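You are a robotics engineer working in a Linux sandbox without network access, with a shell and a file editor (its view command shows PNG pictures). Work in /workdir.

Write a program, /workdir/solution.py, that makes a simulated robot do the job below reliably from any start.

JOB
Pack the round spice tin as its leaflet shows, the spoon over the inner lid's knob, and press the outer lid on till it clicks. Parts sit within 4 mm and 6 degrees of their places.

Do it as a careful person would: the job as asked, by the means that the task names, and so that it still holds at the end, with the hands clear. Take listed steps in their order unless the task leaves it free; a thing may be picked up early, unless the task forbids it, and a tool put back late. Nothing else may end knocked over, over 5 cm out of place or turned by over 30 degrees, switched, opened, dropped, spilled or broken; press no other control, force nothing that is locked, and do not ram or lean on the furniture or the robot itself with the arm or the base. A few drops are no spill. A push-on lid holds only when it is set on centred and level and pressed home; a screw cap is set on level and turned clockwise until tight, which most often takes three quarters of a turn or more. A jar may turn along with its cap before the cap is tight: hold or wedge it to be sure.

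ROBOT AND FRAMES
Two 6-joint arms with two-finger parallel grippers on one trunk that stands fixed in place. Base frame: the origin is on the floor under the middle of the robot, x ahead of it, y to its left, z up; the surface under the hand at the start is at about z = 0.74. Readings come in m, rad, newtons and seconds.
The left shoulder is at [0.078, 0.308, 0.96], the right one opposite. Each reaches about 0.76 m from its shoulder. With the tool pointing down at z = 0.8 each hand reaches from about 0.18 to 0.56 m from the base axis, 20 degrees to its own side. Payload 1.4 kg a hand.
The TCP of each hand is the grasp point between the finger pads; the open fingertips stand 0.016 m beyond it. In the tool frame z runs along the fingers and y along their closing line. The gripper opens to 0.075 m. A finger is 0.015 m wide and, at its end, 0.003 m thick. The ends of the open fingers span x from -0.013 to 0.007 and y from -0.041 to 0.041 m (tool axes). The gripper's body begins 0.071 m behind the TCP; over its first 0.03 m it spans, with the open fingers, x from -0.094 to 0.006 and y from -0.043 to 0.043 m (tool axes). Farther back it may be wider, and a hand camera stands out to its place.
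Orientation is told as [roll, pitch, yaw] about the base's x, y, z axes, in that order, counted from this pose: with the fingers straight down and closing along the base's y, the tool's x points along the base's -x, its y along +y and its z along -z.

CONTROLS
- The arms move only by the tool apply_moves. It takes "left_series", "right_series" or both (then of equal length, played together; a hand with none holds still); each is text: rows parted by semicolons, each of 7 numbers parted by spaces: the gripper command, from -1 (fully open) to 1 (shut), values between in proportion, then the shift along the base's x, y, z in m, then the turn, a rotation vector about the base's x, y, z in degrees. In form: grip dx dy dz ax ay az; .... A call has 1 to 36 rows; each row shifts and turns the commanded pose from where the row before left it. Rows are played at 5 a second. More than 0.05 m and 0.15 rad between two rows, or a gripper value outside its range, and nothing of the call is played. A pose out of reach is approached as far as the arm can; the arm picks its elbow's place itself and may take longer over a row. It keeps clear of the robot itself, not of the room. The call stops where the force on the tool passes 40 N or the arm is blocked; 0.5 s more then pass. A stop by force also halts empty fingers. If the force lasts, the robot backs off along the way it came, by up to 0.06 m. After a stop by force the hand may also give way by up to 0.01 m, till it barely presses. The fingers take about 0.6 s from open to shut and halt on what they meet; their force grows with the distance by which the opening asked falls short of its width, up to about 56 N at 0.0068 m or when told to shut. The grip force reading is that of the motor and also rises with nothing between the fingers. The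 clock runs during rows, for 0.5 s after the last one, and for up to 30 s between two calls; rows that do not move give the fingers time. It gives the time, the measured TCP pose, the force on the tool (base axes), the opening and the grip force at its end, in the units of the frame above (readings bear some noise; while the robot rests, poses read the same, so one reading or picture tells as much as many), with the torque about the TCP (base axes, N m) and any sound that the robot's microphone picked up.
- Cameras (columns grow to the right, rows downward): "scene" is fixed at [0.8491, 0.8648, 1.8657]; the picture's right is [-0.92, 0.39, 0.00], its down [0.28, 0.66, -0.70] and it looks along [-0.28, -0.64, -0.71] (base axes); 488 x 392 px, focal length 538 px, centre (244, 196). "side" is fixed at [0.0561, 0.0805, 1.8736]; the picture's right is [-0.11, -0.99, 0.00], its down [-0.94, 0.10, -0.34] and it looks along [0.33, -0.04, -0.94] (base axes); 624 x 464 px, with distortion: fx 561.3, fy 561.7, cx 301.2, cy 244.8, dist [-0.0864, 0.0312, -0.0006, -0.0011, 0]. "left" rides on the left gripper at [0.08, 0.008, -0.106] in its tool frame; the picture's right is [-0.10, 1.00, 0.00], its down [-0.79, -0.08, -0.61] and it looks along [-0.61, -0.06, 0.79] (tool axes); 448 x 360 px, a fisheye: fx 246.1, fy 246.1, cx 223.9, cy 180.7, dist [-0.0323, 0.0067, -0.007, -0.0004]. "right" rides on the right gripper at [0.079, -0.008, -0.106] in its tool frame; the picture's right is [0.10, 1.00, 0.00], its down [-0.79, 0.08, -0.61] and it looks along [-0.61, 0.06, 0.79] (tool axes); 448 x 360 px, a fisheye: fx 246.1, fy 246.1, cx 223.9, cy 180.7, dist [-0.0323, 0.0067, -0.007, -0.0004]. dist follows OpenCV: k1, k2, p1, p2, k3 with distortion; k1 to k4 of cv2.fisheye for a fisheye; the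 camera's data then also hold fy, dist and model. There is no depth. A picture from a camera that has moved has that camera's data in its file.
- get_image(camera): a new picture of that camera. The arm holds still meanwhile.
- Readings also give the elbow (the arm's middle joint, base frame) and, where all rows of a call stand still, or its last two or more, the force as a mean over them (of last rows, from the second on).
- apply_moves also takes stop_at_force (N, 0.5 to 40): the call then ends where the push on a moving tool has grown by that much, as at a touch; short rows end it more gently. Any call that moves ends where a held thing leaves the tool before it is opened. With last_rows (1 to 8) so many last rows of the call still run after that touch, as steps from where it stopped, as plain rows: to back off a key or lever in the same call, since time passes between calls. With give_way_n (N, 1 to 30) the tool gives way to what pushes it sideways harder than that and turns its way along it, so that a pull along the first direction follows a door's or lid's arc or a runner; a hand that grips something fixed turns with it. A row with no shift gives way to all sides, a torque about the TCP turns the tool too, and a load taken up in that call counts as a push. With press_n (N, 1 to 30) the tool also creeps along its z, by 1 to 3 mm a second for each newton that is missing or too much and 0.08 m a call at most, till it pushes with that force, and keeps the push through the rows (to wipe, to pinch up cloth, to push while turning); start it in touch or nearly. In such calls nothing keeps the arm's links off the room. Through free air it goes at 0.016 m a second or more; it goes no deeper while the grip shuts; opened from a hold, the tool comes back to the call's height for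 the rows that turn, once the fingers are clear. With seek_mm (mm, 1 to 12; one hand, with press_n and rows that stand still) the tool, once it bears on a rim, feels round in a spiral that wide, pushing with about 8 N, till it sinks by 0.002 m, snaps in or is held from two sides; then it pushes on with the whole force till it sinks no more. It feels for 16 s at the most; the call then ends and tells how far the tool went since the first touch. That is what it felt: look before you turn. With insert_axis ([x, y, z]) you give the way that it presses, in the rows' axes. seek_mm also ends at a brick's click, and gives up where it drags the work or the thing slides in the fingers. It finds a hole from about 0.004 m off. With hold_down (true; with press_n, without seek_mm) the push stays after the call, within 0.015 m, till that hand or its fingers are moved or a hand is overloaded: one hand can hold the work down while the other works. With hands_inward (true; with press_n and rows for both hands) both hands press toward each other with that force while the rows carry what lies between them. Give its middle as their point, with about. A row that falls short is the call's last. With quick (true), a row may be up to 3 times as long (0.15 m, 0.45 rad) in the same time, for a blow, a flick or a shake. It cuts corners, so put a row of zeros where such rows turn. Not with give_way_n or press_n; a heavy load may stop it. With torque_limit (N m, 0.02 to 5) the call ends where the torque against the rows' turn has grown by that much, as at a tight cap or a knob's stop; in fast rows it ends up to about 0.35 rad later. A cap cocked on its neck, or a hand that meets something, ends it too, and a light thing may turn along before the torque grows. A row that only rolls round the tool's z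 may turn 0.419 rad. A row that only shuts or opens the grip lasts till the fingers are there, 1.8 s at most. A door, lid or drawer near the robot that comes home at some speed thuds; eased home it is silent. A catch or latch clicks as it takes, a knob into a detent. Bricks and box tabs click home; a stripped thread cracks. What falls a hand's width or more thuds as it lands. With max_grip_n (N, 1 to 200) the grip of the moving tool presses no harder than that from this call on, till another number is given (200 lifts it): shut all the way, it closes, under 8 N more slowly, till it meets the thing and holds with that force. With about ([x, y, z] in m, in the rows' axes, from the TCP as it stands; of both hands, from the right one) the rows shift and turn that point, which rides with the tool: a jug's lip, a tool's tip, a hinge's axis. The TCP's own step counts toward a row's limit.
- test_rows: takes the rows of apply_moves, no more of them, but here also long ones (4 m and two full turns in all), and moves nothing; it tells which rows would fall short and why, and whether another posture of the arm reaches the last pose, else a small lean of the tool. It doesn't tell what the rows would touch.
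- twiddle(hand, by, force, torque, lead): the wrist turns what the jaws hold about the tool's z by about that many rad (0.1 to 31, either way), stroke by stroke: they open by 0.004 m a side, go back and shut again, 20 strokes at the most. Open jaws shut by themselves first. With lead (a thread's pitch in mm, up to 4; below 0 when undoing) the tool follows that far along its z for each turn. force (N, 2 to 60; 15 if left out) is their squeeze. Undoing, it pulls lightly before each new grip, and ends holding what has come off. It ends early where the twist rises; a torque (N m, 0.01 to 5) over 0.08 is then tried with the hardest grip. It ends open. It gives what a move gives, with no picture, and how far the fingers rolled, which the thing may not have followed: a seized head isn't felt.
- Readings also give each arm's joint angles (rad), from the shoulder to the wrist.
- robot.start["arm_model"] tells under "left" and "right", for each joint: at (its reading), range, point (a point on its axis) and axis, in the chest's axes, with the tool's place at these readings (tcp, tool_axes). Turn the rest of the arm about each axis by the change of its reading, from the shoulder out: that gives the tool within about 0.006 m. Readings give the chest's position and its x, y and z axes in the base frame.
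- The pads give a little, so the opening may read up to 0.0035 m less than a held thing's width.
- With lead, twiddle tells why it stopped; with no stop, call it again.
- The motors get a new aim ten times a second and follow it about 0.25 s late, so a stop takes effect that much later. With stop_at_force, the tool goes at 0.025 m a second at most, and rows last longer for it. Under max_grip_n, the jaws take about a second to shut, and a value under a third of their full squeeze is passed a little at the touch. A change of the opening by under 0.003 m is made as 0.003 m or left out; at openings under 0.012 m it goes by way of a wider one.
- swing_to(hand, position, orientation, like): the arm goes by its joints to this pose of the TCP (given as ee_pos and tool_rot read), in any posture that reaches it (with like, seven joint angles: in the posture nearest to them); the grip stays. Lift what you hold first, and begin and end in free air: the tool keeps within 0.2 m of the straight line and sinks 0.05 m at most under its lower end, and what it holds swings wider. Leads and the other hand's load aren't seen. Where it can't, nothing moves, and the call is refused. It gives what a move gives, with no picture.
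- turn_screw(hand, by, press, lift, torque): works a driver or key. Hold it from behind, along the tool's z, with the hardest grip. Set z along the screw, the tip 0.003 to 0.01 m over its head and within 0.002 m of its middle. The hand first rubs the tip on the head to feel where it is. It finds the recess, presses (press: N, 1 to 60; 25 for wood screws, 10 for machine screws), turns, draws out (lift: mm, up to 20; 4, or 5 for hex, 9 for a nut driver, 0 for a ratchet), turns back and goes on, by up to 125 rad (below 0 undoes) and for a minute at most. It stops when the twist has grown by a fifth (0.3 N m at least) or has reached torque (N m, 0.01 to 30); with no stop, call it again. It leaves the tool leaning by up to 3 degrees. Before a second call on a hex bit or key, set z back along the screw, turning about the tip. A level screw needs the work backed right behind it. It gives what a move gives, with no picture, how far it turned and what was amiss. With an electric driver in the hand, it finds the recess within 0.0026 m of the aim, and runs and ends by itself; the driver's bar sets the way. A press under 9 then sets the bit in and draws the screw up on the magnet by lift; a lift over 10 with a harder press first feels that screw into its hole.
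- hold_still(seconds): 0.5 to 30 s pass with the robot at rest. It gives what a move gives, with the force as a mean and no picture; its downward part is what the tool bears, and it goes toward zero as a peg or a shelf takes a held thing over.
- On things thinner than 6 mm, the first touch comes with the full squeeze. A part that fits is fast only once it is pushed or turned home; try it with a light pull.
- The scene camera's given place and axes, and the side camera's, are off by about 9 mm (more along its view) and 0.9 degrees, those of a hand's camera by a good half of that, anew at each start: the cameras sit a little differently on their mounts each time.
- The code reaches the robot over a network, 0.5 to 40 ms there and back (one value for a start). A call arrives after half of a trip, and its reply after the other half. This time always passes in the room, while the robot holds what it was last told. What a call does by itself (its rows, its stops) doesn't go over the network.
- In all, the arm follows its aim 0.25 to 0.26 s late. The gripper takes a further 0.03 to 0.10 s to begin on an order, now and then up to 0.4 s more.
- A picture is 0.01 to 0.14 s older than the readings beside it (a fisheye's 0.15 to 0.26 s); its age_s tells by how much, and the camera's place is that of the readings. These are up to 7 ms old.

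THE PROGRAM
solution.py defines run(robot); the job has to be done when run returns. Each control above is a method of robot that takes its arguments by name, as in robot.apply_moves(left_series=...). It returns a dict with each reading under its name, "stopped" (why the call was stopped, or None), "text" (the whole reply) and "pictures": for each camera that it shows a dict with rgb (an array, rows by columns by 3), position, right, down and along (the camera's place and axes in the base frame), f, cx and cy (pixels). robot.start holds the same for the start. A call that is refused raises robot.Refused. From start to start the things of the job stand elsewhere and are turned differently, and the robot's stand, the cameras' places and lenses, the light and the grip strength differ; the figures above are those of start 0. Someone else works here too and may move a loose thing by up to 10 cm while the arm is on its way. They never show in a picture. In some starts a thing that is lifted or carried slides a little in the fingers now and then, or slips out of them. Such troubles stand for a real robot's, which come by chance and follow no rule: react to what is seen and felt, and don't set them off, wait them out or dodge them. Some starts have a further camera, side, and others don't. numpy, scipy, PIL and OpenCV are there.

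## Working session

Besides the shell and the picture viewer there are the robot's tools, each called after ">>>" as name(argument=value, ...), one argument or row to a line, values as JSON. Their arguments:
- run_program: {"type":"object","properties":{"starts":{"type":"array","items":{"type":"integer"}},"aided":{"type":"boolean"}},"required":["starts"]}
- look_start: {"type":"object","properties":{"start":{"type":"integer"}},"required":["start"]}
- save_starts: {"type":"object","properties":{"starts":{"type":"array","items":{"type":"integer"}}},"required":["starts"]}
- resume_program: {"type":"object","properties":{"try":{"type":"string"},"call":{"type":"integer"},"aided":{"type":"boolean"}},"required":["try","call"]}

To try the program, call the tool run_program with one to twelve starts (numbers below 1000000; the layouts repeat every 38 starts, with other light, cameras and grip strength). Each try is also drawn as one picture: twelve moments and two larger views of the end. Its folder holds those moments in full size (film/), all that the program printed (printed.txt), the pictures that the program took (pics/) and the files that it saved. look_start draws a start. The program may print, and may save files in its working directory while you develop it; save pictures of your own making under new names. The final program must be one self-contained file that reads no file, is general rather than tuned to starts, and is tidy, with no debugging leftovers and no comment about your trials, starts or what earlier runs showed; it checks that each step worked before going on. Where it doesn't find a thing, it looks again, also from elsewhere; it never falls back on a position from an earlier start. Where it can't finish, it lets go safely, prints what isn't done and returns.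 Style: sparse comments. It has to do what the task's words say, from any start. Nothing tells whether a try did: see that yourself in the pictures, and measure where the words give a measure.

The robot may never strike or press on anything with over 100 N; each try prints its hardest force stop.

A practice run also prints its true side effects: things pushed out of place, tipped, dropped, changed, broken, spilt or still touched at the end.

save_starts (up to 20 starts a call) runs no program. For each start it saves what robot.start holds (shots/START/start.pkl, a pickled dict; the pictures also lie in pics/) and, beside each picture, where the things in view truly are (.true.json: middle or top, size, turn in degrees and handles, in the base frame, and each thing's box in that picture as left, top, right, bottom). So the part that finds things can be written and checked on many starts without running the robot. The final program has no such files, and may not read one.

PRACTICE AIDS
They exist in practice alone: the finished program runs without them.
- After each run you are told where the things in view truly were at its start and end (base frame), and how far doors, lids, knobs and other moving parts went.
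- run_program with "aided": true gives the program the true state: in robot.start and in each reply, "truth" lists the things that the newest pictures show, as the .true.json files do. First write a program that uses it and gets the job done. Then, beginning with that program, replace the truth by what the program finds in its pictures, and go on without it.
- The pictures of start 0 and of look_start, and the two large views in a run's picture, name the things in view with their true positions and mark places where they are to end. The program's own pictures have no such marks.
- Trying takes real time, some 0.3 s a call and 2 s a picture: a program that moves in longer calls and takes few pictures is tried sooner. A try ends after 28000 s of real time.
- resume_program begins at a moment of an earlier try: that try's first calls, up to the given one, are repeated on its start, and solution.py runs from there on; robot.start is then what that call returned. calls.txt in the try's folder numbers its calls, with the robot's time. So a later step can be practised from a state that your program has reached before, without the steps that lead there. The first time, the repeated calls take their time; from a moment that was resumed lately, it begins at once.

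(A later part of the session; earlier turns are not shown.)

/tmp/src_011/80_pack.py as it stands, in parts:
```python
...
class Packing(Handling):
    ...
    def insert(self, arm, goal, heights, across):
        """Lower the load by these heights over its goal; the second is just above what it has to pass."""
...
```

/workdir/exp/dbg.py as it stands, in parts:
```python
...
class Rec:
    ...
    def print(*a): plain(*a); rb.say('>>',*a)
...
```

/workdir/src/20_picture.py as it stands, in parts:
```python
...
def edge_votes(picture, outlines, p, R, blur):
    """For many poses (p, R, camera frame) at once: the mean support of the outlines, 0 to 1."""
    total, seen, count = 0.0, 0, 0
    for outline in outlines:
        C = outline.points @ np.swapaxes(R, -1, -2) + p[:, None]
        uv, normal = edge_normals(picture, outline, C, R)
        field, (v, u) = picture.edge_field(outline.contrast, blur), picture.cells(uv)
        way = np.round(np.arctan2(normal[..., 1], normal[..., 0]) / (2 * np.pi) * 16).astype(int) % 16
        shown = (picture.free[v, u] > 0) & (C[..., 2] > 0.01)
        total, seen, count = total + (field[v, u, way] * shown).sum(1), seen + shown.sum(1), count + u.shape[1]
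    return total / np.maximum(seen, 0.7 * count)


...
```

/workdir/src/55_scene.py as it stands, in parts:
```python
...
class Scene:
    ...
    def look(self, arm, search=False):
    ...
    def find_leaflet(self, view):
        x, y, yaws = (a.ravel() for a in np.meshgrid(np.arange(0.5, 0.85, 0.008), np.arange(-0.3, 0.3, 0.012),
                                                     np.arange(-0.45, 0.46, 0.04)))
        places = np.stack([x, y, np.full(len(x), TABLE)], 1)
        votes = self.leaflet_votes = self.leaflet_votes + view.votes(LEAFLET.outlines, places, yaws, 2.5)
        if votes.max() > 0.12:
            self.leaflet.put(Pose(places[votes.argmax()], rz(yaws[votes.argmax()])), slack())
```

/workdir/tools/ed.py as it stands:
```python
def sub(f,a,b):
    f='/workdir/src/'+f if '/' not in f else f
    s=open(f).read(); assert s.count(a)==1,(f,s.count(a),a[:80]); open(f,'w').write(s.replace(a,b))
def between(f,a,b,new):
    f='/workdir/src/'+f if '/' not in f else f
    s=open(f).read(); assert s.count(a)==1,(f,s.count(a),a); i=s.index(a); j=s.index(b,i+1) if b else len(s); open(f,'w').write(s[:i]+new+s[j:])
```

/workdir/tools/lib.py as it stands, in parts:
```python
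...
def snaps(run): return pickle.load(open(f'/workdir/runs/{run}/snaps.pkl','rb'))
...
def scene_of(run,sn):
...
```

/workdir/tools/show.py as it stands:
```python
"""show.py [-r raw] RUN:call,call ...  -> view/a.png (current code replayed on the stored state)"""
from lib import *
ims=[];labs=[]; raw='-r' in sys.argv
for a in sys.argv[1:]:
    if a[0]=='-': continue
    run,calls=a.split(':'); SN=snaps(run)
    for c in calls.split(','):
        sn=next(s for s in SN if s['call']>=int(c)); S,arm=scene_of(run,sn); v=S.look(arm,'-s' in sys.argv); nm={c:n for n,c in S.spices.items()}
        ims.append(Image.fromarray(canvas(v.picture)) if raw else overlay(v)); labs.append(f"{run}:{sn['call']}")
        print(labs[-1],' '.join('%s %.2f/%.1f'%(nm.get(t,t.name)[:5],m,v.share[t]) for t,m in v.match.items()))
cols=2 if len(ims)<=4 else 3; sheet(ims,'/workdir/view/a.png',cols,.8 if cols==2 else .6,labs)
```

>>> run_program(
  starts=[0,2,3,9,17,1,4,6,7,8,12,27],
  aided=true,
)

```text
start 0: the program ran to its end; ended at 681 s after 372 calls; force stops 0; side effects: none; picture: runs/014_start0/film.png
truly, at the start (base frame, m): round spice tin middle [0.487, -0.097, 0.768], turned -86.0 degrees; salt cup middle [0.284, 0.165, 0.761], turned 14.0 degrees; turmeric cup middle [0.335, 0.073, 0.761], turned 174.0 degrees; chilli cup middle [0.558, 0.303, 0.761], turned -73.0 degrees; fenugreek cup middle [0.562, 0.074, 0.761], turned -179.0 degrees; cumin cup middle [0.441, 0.095, 0.761], turned -47.0 degrees; coriander cup middle [0.501, 0.198, 0.761], turned -58.0 degrees; pepper cup middle [0.287, 0.284, 0.761], turned 109.0 degrees; flat inner lid middle [0.35, -0.342, 0.751], turned -161.0 degrees; brass spice spoon middle [0.336, -0.131, 0.747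], turned 57.0 degrees; deep outer lid middle [0.619, -0.369, 0.765], turned 43.0 degrees; upright skewer middle [0.575, 0.565, 0.82], turned -90.0 degrees; three-armed handle middle [0.637, 0.44, 0.756], turned -90.0 degrees; upright skewer middle [0.645, 0.565, 0.82], turned -90.0 degrees; skewer peg board middle [0.645, 0.565, 0.751], turned -90.0 degrees
truly, at the end (base frame, m): round spice tin middle [0.487, -0.097, 0.768], turned -86.0 degrees; salt cup middle [0.487, -0.097, 0.765], turned -19.0 degrees; turmeric cup middle [0.432, -0.082, 0.765], turned 101.0 degrees; chilli cup middle [0.446, -0.139, 0.765], turned 170.0 degrees; fenugreek cup middle [0.501, -0.154, 0.765], turned -172.0 degrees; cumin cup middle [0.544, -0.112, 0.765], turned -112.0 degrees; coriander cup middle [0.528, -0.056, 0.765], turned -123.0 degrees; pepper cup middle [0.471, -0.042, 0.765], turned 99.0 degrees; flat inner lid middle [0.486, -0.099, 0.797], turned -127.0 degrees; brass spice spoon middle [0.507, -0.077, 0.796], turned 45.0 degrees; deep outer lid middle [0.487, -0.097, 0.81], turned 75.0 degrees; upright skewer middle [0.575, 0.565, 0.82], turned -90.0 degrees; three-armed handle middle [0.637, 0.44, 0.756], turned -90.0 degrees; upright skewer middle [0.645, 0.565, 0.82], turned -90.0 degrees
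salt: it is no longer where it was
ERR inn 2.2 out 0.0 spo 0.2 sal 0.0 fen 1.5 chi 0.9 tur 1.1 pep 1.3 cor 0.1 cum 1.0 spoonyaw -0.1 z 46 49 45
tin moved 0 nudges 0 calls 373 pics 116 t 681 cpu 56

start 2: the program did not end by itself; ended at 39 s after 16 calls; force stops 0; side effects: none; picture: runs/014_start2/film.png
truly, at the start (base frame, m): round spice tin middle [0.449, -0.074, 0.768], turned -63.0 degrees; salt cup middle [0.272, 0.272, 0.761], turned -86.0 degrees; turmeric cup middle [0.253, 0.048, 0.761], turned -178.0 degrees; chilli cup middle [0.431, 0.188, 0.761], turned -123.0 degrees; fenugreek cup middle [0.265, -0.042, 0.761], turned 130.0 degrees; cumin cup middle [0.457, 0.29, 0.761], turned -13.0 degrees; coriander cup middle [0.525, 0.145, 0.761], turned -30.0 degrees; pepper cup middle [0.261, 0.146, 0.761], turned 145.0 degrees; flat inner lid middle [0.281, -0.323, 0.751], turned -86.0 degrees; brass spice spoon middle [0.221, -0.158, 0.747], turned -17.0 degrees; deep outer lid middle [0.496, -0.339, 0.765], turned 97.0 degrees; upright skewer middle [0.525, 0.565, 0.82], turned -90.0 degrees; three-armed handle middle [0.587, 0.44, 0.756], turned -90.0 degrees; upright skewer middle [0.595, 0.565, 0.82], turned -90.0 degrees; skewer peg board middle [0.595, 0.565, 0.751], turned -90.0 degrees
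truly, at the end (base frame, m): round spice tin middle [0.449, -0.074, 0.768], turned -63.0 degrees; salt cup middle [0.272, 0.272, 0.761], turned -86.0 degrees; turmeric cup middle [0.253, 0.048, 0.761], turned -178.0 degrees; chilli cup middle [0.431, 0.188, 0.761], turned -123.0 degrees; fenugreek cup middle [0.265, -0.042, 0.761], turned 130.0 degrees; cumin cup middle [0.457, 0.29, 0.761], turned -13.0 degrees; coriander cup middle [0.525, 0.145, 0.761], turned -30.0 degrees; pepper cup middle [0.261, 0.146, 0.761], turned 145.0 degrees; flat inner lid middle [0.281, -0.323, 0.751], turned -86.0 degrees; brass spice spoon middle [0.221, -0.158, 0.747], turned -17.0 degrees; deep outer lid middle [0.496, -0.339, 0.765], turned 97.0 degrees; spice tin leaflet middle [0.698, -0.006, 0.873], turned -90.0 degrees

start 3: the program ran to its end; ended at 738 s after 408 calls; force stops 0; side effects: none; picture: runs/014_start3/film.png
truly, at the start (base frame, m): round spice tin middle [0.544, -0.038, 0.768], turned -93.0 degrees; salt cup middle [0.384, 0.009, 0.761], turned 151.0 degrees; turmeric cup middle [0.353, -0.184, 0.761], turned -144.0 degrees; chilli cup middle [0.459, 0.28, 0.761], turned -160.0 degrees; fenugreek cup middle [0.552, 0.175, 0.761], turned -37.0 degrees; cumin cup middle [0.353, 0.284, 0.761], turned 179.0 degrees; coriander cup middle [0.279, 0.168, 0.761], turned 46.0 degrees; pepper cup middle [0.272, -0.006, 0.761], turned -30.0 degrees; flat inner lid middle [0.362, -0.363, 0.751], turned -133.0 degrees; brass spice spoon middle [0.443, 0.167, 0.747], turned -85.0 degrees; deep outer lid middle [0.62, -0.341, 0.765], turned 16.0 degrees
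truly, at the end (base frame, m): round spice tin middle [0.546, -0.039, 0.768], turned -93.0 degrees; salt cup middle [0.543, -0.038, 0.765], turned 151.0 degrees; chilli cup middle [0.51, -0.082, 0.765], turned 162.0 degrees; fenugreek cup middle [0.565, -0.095, 0.765], turned -137.0 degrees; cumin cup middle [0.602, -0.049, 0.765], turned 124.0 degrees; coriander cup middle [0.582, 0.005, 0.765], turned 2.0 degrees; pepper cup middle [0.525, 0.017, 0.765], turned -20.0 degrees; flat inner lid middle [0.545, -0.039, 0.797], turned -93.0 degrees; brass spice spoon middle [0.563, -0.016, 0.796], turned 50.0 degrees; deep outer lid middle [0.546, -0.039, 0.81], turned 48.0 degrees; upright skewer middle [0.575, 0.565, 0.82], turned -90.0 degrees; three-armed handle middle [0.637, 0.44, 0.756], turned -90.0 degrees; upright skewer middle [0.645, 0.565, 0.82], turned -90.0 degrees
cumin: it is no longer where it was
ERR inn 1.0 out 0.0 spo 1.8 sal 3.2 fen 1.9 chi 1.9 tur 1.2 pep 1.8 cor 1.3 cum 1.2 spoonyaw -0.2 z 46 49 45
tin moved 2 nudges 1 calls 409 pics 124 t 738 cpu 58

start 9: the program ran to its end; ended at 710 s after 389 calls; force stops 0; side effects: none; picture: runs/014_start9/film.png
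truly, at the start (base frame, m): round spice tin middle [0.475, -0.075, 0.768], turned -90.0 degrees; salt cup middle [0.334, 0.194, 0.761], turned 1.0 degrees; turmeric cup middle [0.305, -0.01, 0.761], turned -177.0 degrees; chilli cup middle [0.616, 0.078, 0.761], turned -71.0 degrees; fenugreek cup middle [0.51, 0.168, 0.761], turned -10.0 degrees; cumin cup middle [0.374, 0.099, 0.761], turned -109.0 degrees; coriander cup middle [0.7, 0.273, 0.761], turned 83.0 degrees; pepper cup middle [0.602, 0.301, 0.761], turned -8.0 degrees; flat inner lid middle [0.381, -0.31, 0.751], turned -93.0 degrees; brass spice spoon middle [0.345, -0.142, 0.747], turned 109.0 degrees; deep outer lid middle [0.615, -0.354, 0.765], turned -96.0 degrees; upright skewer middle [0.575, 0.565, 0.82], turned -90.0 degrees; three-armed handle middle [0.637, 0.44, 0.756], turned -90.0 degrees; upright skewer middle [0.645, 0.565, 0.82], turned -90.0 degrees
truly, at the end (base frame, m): round spice tin middle [0.476, -0.074, 0.768], turned -90.0 degrees; salt cup middle [0.476, -0.075, 0.765], turned -32.0 degrees; turmeric cup middle [0.419, -0.061, 0.765], turned 86.0 degrees; chilli cup middle [0.435, -0.117, 0.765], turned -156.0 degrees; fenugreek cup middle [0.492, -0.129, 0.765], turned -20.0 degrees; cumin cup middle [0.531, -0.088, 0.765], turned -177.0 degrees; coriander cup middle [0.516, -0.031, 0.765], turned 15.0 degrees; pepper cup middle [0.46, -0.019, 0.765], turned -37.0 degrees; flat inner lid middle [0.476, -0.076, 0.797], turned -62.0 degrees; brass spice spoon middle [0.495, -0.055, 0.796], turned 46.0 degrees; deep outer lid middle [0.476, -0.074, 0.81], turned -62.0 degrees; upright skewer middle [0.575, 0.565, 0.82], turned -90.0 degrees; three-armed handle middle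 [0.637, 0.44, 0.756], turned -90.0 degrees; upright skewer middle [0.645, 0.565, 0.82], turned -90.0 degrees
ERR inn 2.0 out 0.0 spo 1.7 sal 1.0 fen 0.8 chi 1.4 tur 0.8 pep 0.8 cor 1.0 cum 1.5 spoonyaw -0.5 z 46 49 45
tin moved 1 nudges 1 calls 390 pics 114 t 710 cpu 52

start 17: the program ran to its end; ended at 643 s after 356 calls; force stops 0; side effects: none; picture: runs/014_start17/film.png
truly, at the start (base frame, m): round spice tin middle [0.488, -0.072, 0.768], turned -96.0 degrees; salt cup middle [0.332, 0.231, 0.761], turned 16.0 degrees; turmeric cup middle [0.302, 0.132, 0.761], turned 76.0 degrees; chilli cup middle [0.676, 0.249, 0.761], turned -140.0 degrees; fenugreek cup middle [0.655, 0.089, 0.761], turned 80.0 degrees; cumin cup middle [0.486, 0.243, 0.761], turned 12.0 degrees; coriander cup middle [0.529, 0.124, 0.761], turned -163.0 degrees; pepper cup middle [0.426, 0.148, 0.761], turned -34.0 degrees; flat inner lid middle [0.39, -0.336, 0.751], turned -93.0 degrees; brass spice spoon middle [0.642, -0.125, 0.747], turned 99.0 degrees; deep outer lid middle [0.608, -0.316, 0.765], turned -84.0 degrees; upright skewer middle [0.625, 0.565, 0.82], turned -90.0 degrees
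truly, at the end (base frame, m): round spice tin middle [0.488, -0.072, 0.768], turned -96.0 degrees; salt cup middle [0.487, -0.073, 0.765], turned -53.0 degrees; turmeric cup middle [0.432, -0.06, 0.765], turned -13.0 degrees; chilli cup middle [0.45, -0.115, 0.765], turned 175.0 degrees; fenugreek cup middle [0.507, -0.128, 0.765], turned 116.0 degrees; cumin cup middle [0.547, -0.084, 0.765], turned -82.0 degrees; coriander cup middle [0.528, -0.029, 0.765], turned 153.0 degrees; pepper cup middle [0.472, -0.018, 0.765], turned 0.0 degrees; flat inner lid middle [0.489, -0.072, 0.797], turned -59.0 degrees; brass spice spoon middle [0.642, -0.125, 0.747], turned 99.0 degrees; deep outer lid middle [0.608, -0.316, 0.765], turned -84.0 degrees; spice tin leaflet middle [0.859, -0.009, 0.873], turned -99.0 degrees; upright skewer middle [0.625, 0.565, 0.82], turned -90.0 degrees
spoon: no hand can get at it
spoon: no hand can get at it
spoon: no hand can get at it
spoon: no hand can get at it
spoon: no hand can get at it
ERR inn 1.0 out 271.9 spo 178.0 sal 1.4 fen 1.4 chi 0.9 tur 0.7 pep 2.2 cor 1.1 cum 2.3 spoonyaw 51.1 z 46 0 0
tin moved 0 nudges 2 calls 357 pics 108 t 643 cpu 56

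start 1: the program ran to its end; ended at 706 s after 398 calls; force stops 0; side effects: none; picture: runs/014_start1/film.png
truly, at the start (base frame, m): round spice tin middle [0.446, -0.192, 0.768], turned -78.0 degrees; salt cup middle [0.359, 0.143, 0.761], turned 87.0 degrees; turmeric cup middle [0.328, 0.033, 0.761], turned 90.0 degrees; chilli cup middle [0.571, 0.195, 0.761], turned 98.0 degrees; fenugreek cup middle [0.563, 0.003, 0.761], turned 47.0 degrees; cumin cup middle [0.463, 0.144, 0.761], turned -113.0 degrees; coriander cup middle [0.434, 0.054, 0.761], turned 69.0 degrees; pepper cup middle [0.284, -0.249, 0.761], turned 23.0 degrees; flat inner lid middle [0.397, -0.468, 0.751], turned -90.0 degrees; brass spice spoon middle [0.229, -0.14, 0.747], turned -13.0 degrees; deep outer lid middle [0.606, -0.438, 0.765], turned -3.0 degrees; upright skewer middle [0.525, 0.465, 0.82], turned -90.0 degrees; three-armed handle middle [0.587, 0.34, 0.756], turned -90.0 degrees; upright skewer middle [0.595, 0.465, 0.82], turned -90.0 degrees; skewer peg board middle [0.595, 0.465, 0.751], turned -90.0 degrees; upright skewer middle [0.665, 0.465, 0.82], turned -90.0 degrees
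truly, at the end (base frame, m): round spice tin middle [0.447, -0.191, 0.768], turned -78.0 degrees; salt cup middle [0.447, -0.192, 0.765], turned 46.0 degrees; turmeric cup middle [0.393, -0.169, 0.765], turned 10.0 degrees; chilli cup middle [0.4, -0.226, 0.765], turned 14.0 degrees; fenugreek cup middle [0.452, -0.25, 0.765], turned 58.0 degrees; cumin cup middle [0.5, -0.216, 0.765], turned 144.0 degrees; coriander cup middle [0.495, -0.157, 0.765], turned 43.0 degrees; pepper cup middle [0.441, -0.134, 0.765], turned 54.0 degrees; flat inner lid middle [0.448, -0.192, 0.797], turned -50.0 degrees; brass spice spoon middle [0.47, -0.175, 0.796], turned 36.0 degrees; deep outer lid middle [0.447, -0.191, 0.81], turned 27.0 degrees; upright skewer middle [0.525, 0.465, 0.82], turned -90.0 degrees; upright skewer middle [0.595, 0.465, 0.82], turned -90.0 degrees; three-armed handle middle [0.587, 0.34, 0.756], turned -90.0 degrees; skewer peg board middle [0.595, 0.465, 0.751], turned -90.0 degrees; upright skewer middle [0.665, 0.465, 0.82], turned -90.0 degrees
spoon: the fingers closed to 28 mm instead of on it
spoon: the fingers closed to 21 mm instead of on it
ERR inn 1.4 out 0.0 spo 0.8 sal 1.0 fen 1.6 chi 1.0 tur 2.0 pep 0.7 cor 1.0 cum 1.3 spoonyaw 0.1 z 46 49 45
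tin moved 1 nudges 1 calls 399 pics 117 t 706 cpu 53

start 4: the program ran to its end; ended at 401 s after 195 calls; force stops 0; side effects: none; picture: runs/014_start4/film.png
truly, at the start (base frame, m): round spice tin middle [0.382, -0.066, 0.768], turned -101.0 degrees; salt cup middle [0.553, -0.139, 0.761], turned 27.0 degrees; turmeric cup middle [0.312, 0.177, 0.761], turned 58.0 degrees; chilli cup middle [0.21, 0.073, 0.761], turned -23.0 degrees; fenugreek cup middle [0.512, 0.089, 0.761], turned 0.0 degrees; cumin cup middle [0.468, 0.277, 0.761], turned 63.0 degrees; coriander cup middle [0.565, 0.179, 0.761], turned 134.0 degrees; pepper cup middle [0.417, 0.138, 0.761], turned 178.0 degrees; flat inner lid middle [0.301, -0.351, 0.751], turned -100.0 degrees; brass spice spoon middle [0.196, -0.063, 0.747], turned 126.0 degrees; deep outer lid middle [0.556, -0.334, 0.765], turned -74.0 degrees; upright skewer middle [0.525, 0.565, 0.82], turned -90.0 degrees; three-armed handle middle [0.587, 0.44, 0.756], turned -90.0 degrees; upright skewer middle [0.595, 0.565, 0.82], turned -90.0 degrees; skewer peg board middle [0.595, 0.565, 0.751], turned -90.0 degrees; upright skewer middle [0.665, 0.565, 0.82], turned -90.0 degrees
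truly, at the end (base frame, m): round spice tin middle [0.383, -0.066, 0.768], turned -101.0 degrees; salt cup middle [0.382, -0.066, 0.765], turned 45.0 degrees; turmeric cup middle [0.281, 0.053, 0.767], turned 41.0 degrees; chilli cup middle [0.352, -0.115, 0.765], turned 1.0 degrees; fenugreek cup middle [0.409, -0.115, 0.765], turned 32.0 degrees; cumin cup middle [0.468, 0.277, 0.761], turned 63.0 degrees; coriander cup middle [0.565, 0.179, 0.761], turned 134.0 degrees; pepper cup middle [0.417, 0.138, 0.761], turned 178.0 degrees; flat inner lid middle [0.301, -0.351, 0.751], turned -100.0 degrees; brass spice spoon middle [0.196, -0.063, 0.747], turned 126.0 degrees; deep outer lid middle [0.556, -0.334, 0.765], turned -74.0 degrees
fenugreek: the fingers did not get around it
turmeric: it slipped from the fingers
~~~~~~~~^^^^^^^^^^
  File "solution.py", line 742, in play
    raise Trouble("it slipped from the fingers")
<run_path>.Trouble: it slipped from the fingers

During handling of the above exception, another exception occurred:

Traceback (most recent call last):
  File "solution.py", line 1714, in run
    try: J=rb.job=Packing(rb); main(J,rb) if 'main' in globals() else J.run()
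                                                                      ~~~~~^^
  File "solution.py", line 1636, in run
    self.recover(name)
    ~~~~~~~~~~~~^^^^^^
  File "solution.py", line 1619, in recover
    self.locate(name)
    ~~~~~~~~~~~^^^^^^
  File "solution.py", line 1386, in locate
    self.survey([name])
    ~~~~~~~~~~~^^^^^^^^
  File "solution.py", line 1370, in survey
    raise Trouble("not found: " + ", ".join(name for name in names if not self.found([name])))
<run_path>.Trouble: not found: turmeric

ERR inn 296.6 out 319.0 spo 171.4 sal 1.0 fen 2.5 chi 0.1 tur 124.8 pep 164.5 cor 247.4 cum 346.3 spoonyaw 68.2 z 0 0 0
tin moved 1 nudges 0 calls 196 pics 71 t 401 cpu 51

start 6: the program ran to its end; ended at 664 s after 381 calls; force stops 0; side effects: none; picture: runs/014_start6/film.png
truly, at the start (base frame, m): round spice tin middle [0.505, -0.2, 0.768], turned -98.0 degrees; salt cup middle [0.381, 0.14, 0.761], turned 134.0 degrees; turmeric cup middle [0.256, -0.042, 0.761], turned -85.0 degrees; chilli cup middle [0.556, 0.14, 0.761], turned -176.0 degrees; fenugreek cup middle [0.472, 0.116, 0.761], turned 160.0 degrees; cumin cup middle [0.482, 0.007, 0.761], turned -21.0 degrees; coriander cup middle [0.577, 0.009, 0.761], turned 68.0 degrees; pepper cup middle [0.38, -0.008, 0.761], turned 93.0 degrees; flat inner lid middle [0.337, -0.428, 0.751], turned -97.0 degrees; brass spice spoon middle [0.345, -0.166, 0.747], turned -88.0 degrees; deep outer lid middle [0.677, -0.448, 0.765], turned 171.0 degrees; upright skewer middle [0.575, 0.465, 0.82], turned -90.0 degrees; three-armed handle middle [0.637, 0.34, 0.756], turned -90.0 degrees; upright skewer middle [0.645, 0.465, 0.82], turned -90.0 degrees; skewer peg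 board middle [0.645, 0.465, 0.751], turned -90.0 degrees
truly, at the end (base frame, m): round spice tin middle [0.505, -0.2, 0.768], turned -98.0 degrees; salt cup middle [0.505, -0.2, 0.765], turned 103.0 degrees; turmeric cup middle [0.454, -0.172, 0.765], turned 170.0 degrees; chilli cup middle [0.456, -0.23, 0.765], turned 119.0 degrees; fenugreek cup middle [0.508, -0.258, 0.765], turned 135.0 degrees; cumin cup middle [0.558, -0.228, 0.765], turned -79.0 degrees; coriander cup middle [0.555, -0.17, 0.765], turned 57.0 degrees; pepper cup middle [0.504, -0.142, 0.765], turned 140.0 degrees; flat inner lid middle [0.506, -0.2, 0.797], turned -59.0 degrees; brass spice spoon middle [0.532, -0.184, 0.796], turned 32.0 degrees; deep outer lid middle [0.505, -0.2, 0.81], turned -162.0 degrees; upright skewer middle [0.575, 0.465, 0.82], turned -90.0 degrees; upright skewer middle [0.645, 0.465, 0.82], turned -90.0 degrees; three-armed handle middle [0.637, 0.34, 0.756], turned -90.0 degrees; skewer peg board middle [0.645, 0.465, 0.751], turned -90.0 degrees
chilli: the fingers did not get around it
ERR inn 1.0 out 0.0 spo 3.0 sal 0.0 fen 1.3 chi 0.6 tur 0.4 pep 0.7 cor 0.7 cum 2.0 spoonyaw 0.4 z 46 49 45
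tin moved 0 nudges 1 calls 382 pics 115 t 664 cpu 52

start 7: the program ran to its end; ended at 702 s after 391 calls; force stops 0; side effects: none; picture: runs/014_start7/film.png
truly, at the start (base frame, m): round spice tin middle [0.5, -0.11, 0.768], turned -99.0 degrees; salt cup middle [0.499, 0.289, 0.761], turned -127.0 degrees; turmeric cup middle [0.325, 0.046, 0.761], turned -42.0 degrees; chilli cup middle [0.592, 0.266, 0.761], turned -28.0 degrees; fenugreek cup middle [0.535, 0.071, 0.761], turned -2.0 degrees; cumin cup middle [0.473, 0.169, 0.761], turned 150.0 degrees; coriander cup middle [0.599, 0.166, 0.761], turned -81.0 degrees; pepper cup middle [0.31, 0.195, 0.761], turned -32.0 degrees; flat inner lid middle [0.357, -0.344, 0.751], turned -103.0 degrees; brass spice spoon middle [0.295, -0.118, 0.747], turned -61.0 degrees; deep outer lid middle [0.606, -0.352, 0.765], turned -167.0 degrees; upright skewer middle [0.575, 0.565, 0.82], turned -90.0 degrees; three-armed handle middle [0.637, 0.44, 0.756], turned -90.0 degrees; upright skewer middle [0.645, 0.565, 0.82], turned -90.0 degrees; skewer peg board middle [0.645, 0.565, 0.751], turned -90.0 degrees
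truly, at the end (base frame, m): round spice tin middle [0.5, -0.11, 0.768], turned -99.0 degrees; salt cup middle [0.498, -0.111, 0.765], turned 157.0 degrees; turmeric cup middle [0.444, -0.094, 0.765], turned -137.0 degrees; chilli cup middle [0.457, -0.15, 0.765], turned -115.0 degrees; fenugreek cup middle [0.514, -0.166, 0.765], turned 9.0 degrees; cumin cup middle [0.556, -0.127, 0.765], turned 65.0 degrees; coriander cup middle [0.542, -0.072, 0.765], turned -135.0 degrees; pepper cup middle [0.487, -0.053, 0.765], turned -5.0 degrees; flat inner lid middle [0.5, -0.11, 0.797], turned -71.0 degrees; brass spice spoon middle [0.521, -0.09, 0.796], turned 43.0 degrees; deep outer lid middle [0.5, -0.11, 0.81], turned -138.0 degrees; upright skewer middle [0.575, 0.565, 0.82], turned -90.0 degrees; three-armed handle middle [0.637, 0.44, 0.756], turned -90.0 degrees; upright skewer middle [0.645, 0.565, 0.82], turned -90.0 degrees; skewer peg board middle [0.645, 0.565, 0.751], turned -90.0 degrees
ERR inn 0.0 out 0.0 spo 0.6 sal 2.2 fen 0.9 chi 0.8 tur 0.9 pep 0.6 cor 1.7 cum 0.5 spoonyaw -0.2 z 46 49 45
tin moved 0 nudges 1 calls 392 pics 121 t 702 cpu 53

start 8: the program ran to its end; ended at 376 s after 164 calls; force stops 0; side effects: none; picture: runs/014_start8/film.png
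truly, at the start (base frame, m): round spice tin middle [0.449, -0.077, 0.768], turned 4.0 degrees; salt cup middle [0.441, 0.103, 0.761], turned 147.0 degrees; turmeric cup middle [0.324, 0.068, 0.761], turned -172.0 degrees; chilli cup middle [0.541, 0.27, 0.761], turned -143.0 degrees; fenugreek cup middle [0.696, 0.266, 0.761], turned -3.0 degrees; cumin cup middle [0.446, 0.234, 0.761], turned 165.0 degrees; coriander cup middle [0.618, 0.147, 0.761], turned 2.0 degrees; pepper cup middle [0.604, -0.015, 0.761], turned -153.0 degrees; flat inner lid middle [0.395, -0.384, 0.751], turned 105.0 degrees; brass spice spoon middle [0.333, 0.151, 0.747], turned 169.0 degrees; deep outer lid middle [0.646, -0.356, 0.765], turned 177.0 degrees; upright skewer middle [0.625, 0.565, 0.82], turned -90.0 degrees; three-armed handle middle [0.687, 0.44, 0.756], turned -90.0 degrees
truly, at the end (base frame, m): round spice tin middle [0.449, -0.077, 0.768], turned 4.0 degrees; salt cup middle [0.449, -0.077, 0.765], turned 131.0 degrees; turmeric cup middle [0.324, 0.068, 0.761], turned -172.0 degrees; chilli cup middle [0.541, 0.27, 0.761], turned -143.0 degrees; fenugreek cup middle [0.696, 0.266, 0.761], turned -3.0 degrees; cumin cup middle [0.446, 0.234, 0.761], turned 165.0 degrees; coriander cup middle [0.618, 0.147, 0.761], turned 2.0 degrees; pepper cup middle [0.604, -0.015, 0.761], turned -153.0 degrees; flat inner lid middle [0.395, -0.384, 0.751], turned 105.0 degrees; brass spice spoon middle [0.333, 0.151, 0.747], turned 169.0 degrees; deep outer lid middle [0.646, -0.356, 0.765], turned 177.0 degrees; three-armed handle middle [0.687, 0.44, 0.756], turned -90.0 degrees; spice tin leaflet middle [0.831, 0.001, 0.873], turned -96.0 degrees; upright skewer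 middle [0.695, 0.565, 0.82], turned -90.0 degrees; skewer peg board middle [0.695, 0.565, 0.751], turned -90.0 degrees; upright skewer middle [0.625, 0.565, 0.82], turned -90.0 degrees
fenugreek: it is no longer where it was
fenugreek: it is no longer where it was
fenugreek: it is no longer where it was
fenugreek: it is no longer where it was
fenugreek: it is no longer where it was
ERR inn 311.7 out 341.5 spo 239.3 sal 0.0 fen 449.6 chi 415.2 tur 159.7 pep 184.4 cor 223.2 cum 316.9 spoonyaw 109.0 z 0 0 0
tin moved 0 nudges 0 calls 165 pics 64 t 376 cpu 43

start 12: the program did not end by itself; ended at 45 s after 14 calls; force stops 0; side effects: none; picture: runs/014_start12/film.png
truly, at the start (base frame, m): round spice tin middle [0.542, -0.072, 0.768], turned 176.0 degrees; salt cup middle [0.508, 0.117, 0.761], turned -63.0 degrees; turmeric cup middle [0.278, -0.009, 0.761], turned -179.0 degrees; chilli cup middle [0.401, 0.253, 0.761], turned 33.0 degrees; fenugreek cup middle [0.613, 0.106, 0.761], turned -169.0 degrees; cumin cup middle [0.367, 0.017, 0.761], turned -15.0 degrees; coriander cup middle [0.336, 0.153, 0.761], turned 106.0 degrees; pepper cup middle [0.298, 0.259, 0.761], turned 33.0 degrees; flat inner lid middle [0.348, -0.284, 0.751], turned 91.0 degrees; brass spice spoon middle [0.268, -0.132, 0.747], turned -36.0 degrees; deep outer lid middle [0.591, -0.328, 0.765], turned -111.0 degrees
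truly, at the end (base frame, m): round spice tin middle [0.542, -0.072, 0.768], turned 176.0 degrees; salt cup middle [0.508, 0.117, 0.761], turned -63.0 degrees; turmeric cup middle [0.278, -0.009, 0.761], turned -179.0 degrees; chilli cup middle [0.401, 0.253, 0.761], turned 33.0 degrees; fenugreek cup middle [0.613, 0.106, 0.761], turned -169.0 degrees; cumin cup middle [0.367, 0.017, 0.761], turned -15.0 degrees; coriander cup middle [0.336, 0.153, 0.761], turned 106.0 degrees; pepper cup middle [0.298, 0.259, 0.761], turned 33.0 degrees; flat inner lid middle [0.348, -0.284, 0.751], turned 91.0 degrees; brass spice spoon middle [0.268, -0.132, 0.747], turned -36.0 degrees; deep outer lid middle [0.591, -0.328, 0.765], turned -111.0 degrees

start 27: the program ran to its end; ended at 773 s after 444 calls; force stops 0; side effects: none; picture: runs/014_start27/film.png
truly, at the start (base frame, m): round spice tin middle [0.373, -0.146, 0.768], turned -89.0 degrees; salt cup middle [0.375, 0.018, 0.761], turned 27.0 degrees; turmeric cup middle [0.309, 0.146, 0.761], turned -100.0 degrees; chilli cup middle [0.435, 0.219, 0.761], turned 110.0 degrees; fenugreek cup middle [0.473, 0.028, 0.761], turned -102.0 degrees; cumin cup middle [0.305, 0.248, 0.761], turned 12.0 degrees; coriander cup middle [0.455, 0.122, 0.761], turned 155.0 degrees; pepper cup middle [0.192, 0.182, 0.761], turned -88.0 degrees; flat inner lid middle [0.265, -0.382, 0.751], turned -39.0 degrees; brass spice spoon middle [0.231, 0.006, 0.747], turned 69.0 degrees; deep outer lid middle [0.542, -0.394, 0.765], turned 121.0 degrees; upright skewer middle [0.475, 0.515, 0.82], turned -90.0 degrees; three-armed handle middle [0.537, 0.39, 0.756], turned -90.0 degrees; upright skewer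 middle [0.545, 0.515, 0.82], turned -90.0 degrees; skewer peg board middle [0.545, 0.515, 0.751], turned -90.0 degrees; upright skewer middle [0.615, 0.515, 0.82], turned -90.0 degrees
truly, at the end (base frame, m): round spice tin middle [0.373, -0.144, 0.768], turned -88.0 degrees; salt cup middle [0.372, -0.145, 0.765], turned 10.0 degrees; turmeric cup middle [0.317, -0.132, 0.765], turned 161.0 degrees; chilli cup middle [0.335, -0.187, 0.765], turned 32.0 degrees; fenugreek cup middle [0.39, -0.197, 0.765], turned -43.0 degrees; cumin cup middle [0.432, -0.154, 0.765], turned -77.0 degrees; coriander cup middle [0.412, -0.101, 0.765], turned 141.0 degrees; pepper cup middle [0.357, -0.089, 0.765], turned -83.0 degrees; flat inner lid middle [0.374, -0.145, 0.797], turned 50.0 degrees; brass spice spoon middle [0.393, -0.124, 0.796], turned 47.0 degrees; deep outer lid middle [0.373, -0.144, 0.81], turned 161.0 degrees; three-armed handle middle [0.537, 0.39, 0.756], turned -90.0 degrees; upright skewer middle [0.545, 0.515, 0.82], turned -90.0 degrees; skewer peg board middle [0.545, 0.515, 0.751], turned -90.0 degrees; upright skewer middle [0.615, 0.515, 0.82], turned -90.0 degrees; iron drip dish middle [0.535, 0.69, 0.753], turned -90.0 degrees
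turmeric: it slipped from the fingers
inner lid: it slipped from the fingers
outer lid: it slipped from the fingers
ERR inn 1.4 out 0.0 spo 1.0 sal 1.4 fen 2.4 chi 0.7 tur 0.8 pep 2.0 cor 0.3 cum 3.0 spoonyaw -1.1 z 46 49 45
tin moved 2 nudges 4 calls 445 pics 131 t 773 cpu 60
```

```bash
cd /workdir; ls runs/014_start2 runs/014_start12; cat runs/014_start2/printed.txt | tail; cat runs/014_start12/printed.txt | tail; tail -3 runs/014_start2/calls.txt; free -m; dmesg 2>/dev/null | tail -5; cat /sys/fs/cgroup/memory.events 2>/dev/null; cat /sys/fs/cgroup/memory.max 2>/dev/null
```

```text
runs/014_start12:
calls.txt
film
film.png
pics
printed.txt
solution.py

runs/014_start2:
calls.txt
film
film.png
pics
printed.txt
solution.py
14 35.1 s get_image
15 39.4 s apply_moves
16 39.5 s get_image
               total        used        free      shared  buff/cache   available
Mem:            3984         309        3740          13         117        3675
Swap:              0           0           0
```

```bash
cd /workdir && cat > tools/tr.sh <<'E'
#!/bin/bash
# tr.sh RUN from to [nomv]
awk -v a=$2 -v b=$3 '$1+0>=a && $1+0<=b && $1 ~ /^[0-9]+$/' /workdir/runs/$1/trace.txt | { if [ -n "$4" ]; then grep -v '   mv '; else cat; fi; } | cut -c1-175
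E
chmod +x tools/tr.sh; awk '/PLAN fenu/{f=1} f' runs/014_start8/trace.txt | cut -c1-170 | head -30; echo; grep -n -B14 'did not get around' runs/014_start4/trace.txt runs/014_start6/trace.txt | cut -d- -f3- | cut -c1-170; echo;  grep -B9 'fingers closed' runs/014_start1/trace.txt | cut -c1-170
```

```text
 50 PLAN fenugreek left cost 11.8 pitch 50 turned 27 yaw -72 x 0.000 spot [ 0.27  -0.095  0.74 ]
 52   mv travel miss [  0.2   3.0   0.5] z 225 Fz -0.7
 53   mv travel miss [  3.4  -2.2   2.2] z 92 Fz 0.0
 54 l check<take<fetch       fenug est[244.6 342.6   0.4] m1.00/-1.00 err[ -2.4  -0.4   0.4] t0 F[ -1.2   0.5   0.0] w74.9 0.1s 
 55   mv take miss [ -1.4  -0.9  -1.1] z 49 Fz 0.5
 56 l check<take<fetch        F[ -1.1   0.1   0.5] w74.9 0.1s 
 56 >> fenugreek: it is no longer where it was
 57   mv travel miss [ -0.5  -0.5   1.8] z 226 Fz -0.5
 58   mv travel miss [  0.9   0.2   0.2] z 241 Fz 0.0
 59 r survey<locate<fetch     F[ -0.7  -0.6   0.0] w60.1 0.4s 
 60   mv travel miss [  0.1  -1.8   1.1] z 198 Fz -0.1
 61 r survey<locate<fetch     F[ -3.0   0.8  -0.1] w60.1 0.5s 
 62   mv travel miss [  2.3   0.0   1.7] z 208 Fz -1.5
 63 r survey<locate<fetch     F[ -1.8  -0.3  -1.5] w60.1 0.9s ?salt:0.44
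 64   mv travel miss [ -0.2  -1.7   0.5] z 224 Fz 1.0
 65   mv travel miss [  1.0  -0.5  -1.8] z 241 Fz -1.2
 66 l survey<locate<fetch     F[ -1.3   1.2  -1.2] w74.9 0.5s 
 67   mv travel miss [ -0.4   0.4  -1.1] z 218 Fz -1.6
 68 l survey<locate<fetch     F[ -2.0  -0.2  -1.6] w74.9 0.4s 
 69   mv travel miss [  0.5   0.2   0.0] z 188 Fz 0.2
 70 l survey<locate<fetch    fenug est[245.0 342.1   0.4] m0.94/0.87 err[ -2.0  -0.9   0.4] t0 F[ -2.5   0.5   0.2] w74.9 0.5s 
 70 PLAN fenugreek left cost 11.8 pitch 50 turned 27 yaw -72 x 0.000 spot [ 0.27  -0.095  0.74 ]
 72   mv travel miss [  4.5  -2.4   4.4] z 94 Fz 0.6
 73 l check<take<fetch       fenug est[245.3 341.9   0.4] m1.00/-1.00 err[ -1.7  -1.1   0.4] t0 F[  0.7  -0.7   0.6] w74.9 0.1s 
 74   mv take miss [ -1.4   0.0   1.5] z 52 Fz 0.1
 75 l check<take<fetch        F[ -0.5  -0.1   0.1] w74.9 0.1s 
 75 >> fenugreek: it is no longer where it was
 76   mv travel miss [ -0.8  -2.3   2.6] z 227 Fz -0.5
 77   mv travel miss [  1.5   3.2  -1.5] z 235 Fz 0.1
 78 r survey<locate<fetch     F[ -1.8   0.0   0.1] w60.1 0.6s 

 42   mv land miss [ -0.8   0.3  -0.4] z 3 Fz 0.3
 44   mv release miss [  4.0  -0.1   3.5] z 97 Fz -1.1
 45 r release                salt  est[ -0.7  -0.4   4.4] m0.25/0.96 err[ -0.7  -0.4   0.4] t0 F[ -0.2  -0.1  -1.1] w60.2 0.6s ?salt:0.25
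 45 PLAN fenugreek left cost 6.2 pitch 15 turned -25 yaw -44 x 0.000 spot [0.3  0.07 0.74]
 47   mv travel miss [  1.3  -0.6  -1.1] z 223 Fz -0.5
 48   mv travel miss [ -0.1   0.8   2.0] z 92 Fz -0.1
 49 l check<take<fetch       fenug est[129.4 154.5   0.3] m1.00/0.91 err[ -0.6  -0.5   0.3] t0 F[ -2.5   1.7  -0.1] w75.0 0.2s 
 50   mv take miss [ -0.8  -0.4   1.4] z 51 Fz 1.0
 51 l check<take<fetch       fenug est[129.5 154.5   0.2] m0.81/0.82 err[ -0.5  -0.5   0.2] t0 F[ -0.2  -0.1   1.0] w75.0 0.2s 
 52   mv take miss [ -0.7   0.0  -1.6] z 33 Fz 1.4
 53   mv settle miss [ -4.0  -0.4  -4.0] z 31 Fz -0.6
 54   mv settle miss [  5.3  -0.5   4.6] z 40 Fz -1.0
 55   mv settle miss [  2.9  -0.4   1.9] z 37 Fz -0.2
 56   mv settle miss [ -4.1  -0.5  -4.2] z 31 Fz -0.4
runs/014_start4/trace.txt:55: 56 >> fenugreek: the fingers did not get around it

110   mv land miss [  1.0  -0.6   1.4] z 1 Fz 4.5
112   mv release miss [  3.2  -0.2   2.2] z 89 Fz -0.8
113 l release<set_down<fetch chill est[-173.7 299.9   0.4] m1.00/0.93 err[ -0.7  -1.1   0.4] t0 F[ -0.3  -0.8  -0.8] w72.5 0.2s 
113 PLAN chilli right cost 2.4 pitch 15 turned 56 yaw 20 x 0.000 spot None
115   mv travel miss [  1.3   0.3  -0.5] z 224 Fz -0.3
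116   mv travel miss [ -1.6   0.1   1.6] z 92 Fz -0.3
117 r check<take<fetch       chill est[-173.7 300.0   0.4] m1.00/-1.00 err[ -0.7  -1.0   0.4] t0 F[ -1.7  -2.3  -0.3] w75.0 0.1s 
118   mv take miss [  0.1   0.2   0.1] z 50 Fz 1.5
119 r check<take<fetch       chill est[-173.6 300.1   0.5] m1.00/-1.00 err[ -0.6  -0.9   0.5] t0 F[ -0.1  -0.2   1.5] w75.0 0.2s 
120   mv take miss [  0.9  -0.0  -1.5] z 34 Fz 0.4
121   mv settle miss [ -4.9  -0.0  -4.0] z 31 Fz 0.4
122   mv settle miss [  6.8  -0.1   3.7] z 39 Fz -0.3
123   mv settle miss [ -4.5   0.0  -0.6] z 34 Fz -0.4
124   mv settle miss [  6.0  -0.1   3.6] z 39 Fz 1.2
runs/014_start6/trace.txt:117:124 >> chilli: the fingers did not get around it

306   mv land miss [  1.3  -0.2   1.3] z 47 Fz 2.2
308   mv release miss [ -0.2   0.2   0.3] z 107 Fz -1.0
309 r release                inner est[  1.2  -0.3  47.0] m1.00/0.92 err[ -0.8  -0.3   1.0] t0 F[  0.6  -0.7  -1.0] w26.8 0.1s 
309 PLAN spoon right cost 11.8 pitch -20 turned 0 yaw -69 x 0.026 spot [ 0.36512808 -0.414333    0.74      ]
311   mv travel miss [ -1.2   1.2  -0.8] z 57 Fz 0.5
312 r check<take<fetch       spoon est[-245.4  57.7   1.2] m0.85/-1.00 err[ -0.6  -0.7   1.2] t0 yaw-0.2 F[  0.6   0.6   0.5] w29.7 0.1s 
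313   mv take miss [ -3.0   1.3   0.1] z 23 Fz -0.3
314 r check<take<fetch       spoon est[-245.4  57.7   1.2] m0.70/-1.00 err[ -0.6  -0.7   1.2] t0 yaw-0.2 F[  0.1  -0.2  -0.3] w29.7 0.1s 
315   mv take miss [  0.4   0.7   0.5] z 3 Fz 3.0
316 >> spoon: the fingers closed to 28 mm instead of on it
317 PLAN spoon right cost 11.8 pitch -20 turned 0 yaw -69 x 0.026 spot [ 0.36512808 -0.414333    0.74      ]
319   mv travel miss [ -1.1   0.2  -1.9] z 56 Fz 0.2
320 r check<take<fetch       spoon est[-245.4  57.7   1.2] m0.89/-1.00 err[ -0.6  -0.7   1.2] t0 yaw-0.3 F[  0.2   0.1   0.2] w31.7 0.1s 
321   mv take miss [ -0.3  -0.9  -0.5] z 22 Fz 0.7
322 r check<take<fetch       spoon est[-245.4  57.7   1.2] m0.85/-1.00 err[ -0.6  -0.7   1.2] t0 yaw-0.3 F[  0.7   0.0   0.7] w31.7 0.1s 
323   mv take miss [  0.0  -0.5   0.3] z 3 Fz 0.5
324 >> spoon: the fingers closed to 21 mm instead of on it
```

```bash
cd /workdir && export OMP_NUM_THREADS=1 OPENBLAS_NUM_THREADS=1 && cat > /tmp/t.py <<'E'
import sys,resource,time; sys.path.insert(0,'/workdir/tools')
from lib import *
run='014_start0'; sn=snaps(run)[2]; S,arm=scene_of(run,sn)
def mem(s): print(s,resource.getrusage(resource.RUSAGE_SELF).ru_maxrss//1024,'MB','%.1f'%time.process_time())
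mem('loaded'); v=S.look(arm,True); mem('search'); S.find_leaflet(v); mem('leaflet')
E
python3 /tmp/t.py; cat > /tmp/p.py <<'E'
import sys; sys.path.insert(0,'tools')
from ed import *
sub('src/20_picture.py','''    total, seen, count = 0.0, 0, 0
''','''    if len(p) > 2000:
        R = np.broadcast_to(R, (len(p), 3, 3))
        return np.concatenate([edge_votes(picture, outlines, p[k:k + 2000], R[k:k + 2000], blur)
                               for k in range(0, len(p), 2000)])
    total, seen, count = 0.0, 0, 0
''')
E
python3 /tmp/p.py; python3 /tmp/t.py; cat tools/lib.py | head -50; python3 tools/show.py 014_start8:54,56 014_start4:45 014_start4:$(grep -A3 'turmeric: it slipped' runs/014_start4/trace.txt | tail -1 | awk '{print $1}')
```

```text
loaded 129 MB 0.5
search 247 MB 0.9
leaflet 583 MB 1.8
loaded 128 MB 0.4
search 234 MB 0.7
leaflet 234 MB 1.3
import glob,pickle,json,sys,time,os
for _f in sorted(glob.glob('/workdir/src/[0-8]*.py')): exec(compile(open(_f).read(),_f,'exec'))
np.set_printoptions(precision=2,suppress=True,linewidth=200)
sys.path.insert(0,'/workdir/tools')
from sheet import sheet
from PIL import Image
def read_pose(r,h): return Pose(r[h+'_ee_pos'],Rotation.from_euler('xyz',r[h+'_tool_rot']).as_matrix()@DOWN_POSE)
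def start(s): return pickle.load(open(f'/workdir/shots/{s}/start.pkl','rb'))
def truth(s):
    T={}
    for f in glob.glob(f'/workdir/shots/{s}/pics/*.true.json'):
        for t in json.load(open(f))['things']: T[t['name']]=t
    return T
TRUE_NAME={'tin':'round spice tin','inner lid':'flat inner lid','outer lid':'deep outer lid','spoon':'brass spice spoon',**{n:n+' cup' for n in SPICES}}
def canvas(pic,k=2,mask=False):
    im=pic.rgb.copy()
    if mask: im[pic.free==0]=im[pic.free==0]*.6+[0,0,90]
    return cv2.resize(im.astype(np.uint8),None,fx=k,fy=k,interpolation=cv2.INTER_CUBIC)
def dots(im,uv,k=2,col=(255,0,255)):
    for u,v in (uv+.5)*k-.5:
        if 0<=u<im.shape[1]-1 and 0<=v<im.shape[0]-1: im[int(v):int(v)+2,int(u):int(u)+2]=col
def overlay(view,k=2):
    im=canvas(view.picture,k); cam=view.camera
    for t,o in view.parts(view.things): dots(im,view.picture.pixels(cam.into(t.pose.out(o.points))),k,(255,0,255) if view.match.get(t,0)>.45 else (0,255,255))
    return Image.fromarray(im)
class Dummy:
    def __init__(s,st): s.start=st
SHAPES=lambda: {'tin':TIN,'inner lid':INNER_LID,'outer lid':OUTER_LID,'spoon':SPOON,**CUPS}
def restore(sn):
    B=Belief(); B.mean,B.covariance,B.slots=sn['mean'].copy(),sn['cov'].copy(),dict(sn['slots'])
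    A={}
    for h in SIDE:
        a=A[h]=Arm.__new__(Arm); a.belief,a.hand,a.keys,a.q,a.lag,a.width,a.mount,a.load=B,h,[h],sn['q'],sn['lag'],sn['width'],Pose(*sn['mount']),None
    T={n:Thing(B,n,s) for n,s in SHAPES().items()}
    for n,(p,R,c) in sn['things'].items():
        T[n].rest=Pose(p,R); T[n].carrier=A.get(c) or T.get(c)
        if c in A: A[c].load=T[n]
    return View(A[sn['h']],Picture(sn['data']),list(T.values())),T
def snaps(run): return pickle.load(open(f'/workdir/runs/{run}/snaps.pkl','rb'))
def true_pose(n,tr):
    yaw=np.radians(tr['yaw']) if n=='spoon' else 0.
    return Pose(at(np.array(tr['centre'][:2])-.0285*(n=='spoon')*along(yaw),tr['foot_top_z'][0]),rz(yaw))
class Lazy(Picture):
    last=[None]
    def __getattr__(s,n):
        if n not in('rgb','smooth','level'): raise AttributeError(n)
        if s.last[0] is not s: rgb=s.rgb8.astype(np.float32); s.last[:]=[s,dict(rgb=rgb,smooth=cv2.GaussianBlur(rgb,(0,0),.7),level=cv2.GaussianBlur(rgb,(0,0),3.)+14)]
        return s.last[1][n]
def anch(pattern='*'):
    D=[]
014_start8:54 fenug 1.00/1.0
014_start8:56 coria 0.92/0.2 cup 7 0.88/1.0
014_start4:45 tin 0.96/0.8 outer 0.90/0.3 salt 0.25/1.0 peppe 0.95/0.4 fenug 0.98/1.0 chill 0.00/0.1 turme 0.81/1.0 coria 0.75/0.9
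014_start4:144 tin 0.93/0.7 spoon 0.94/1.0 salt 0.17/1.0 peppe 0.50/0.2 fenug 0.92/1.0 chill 0.84/0.8 turme 0.10/0.8 coria 0.35/0.4
```

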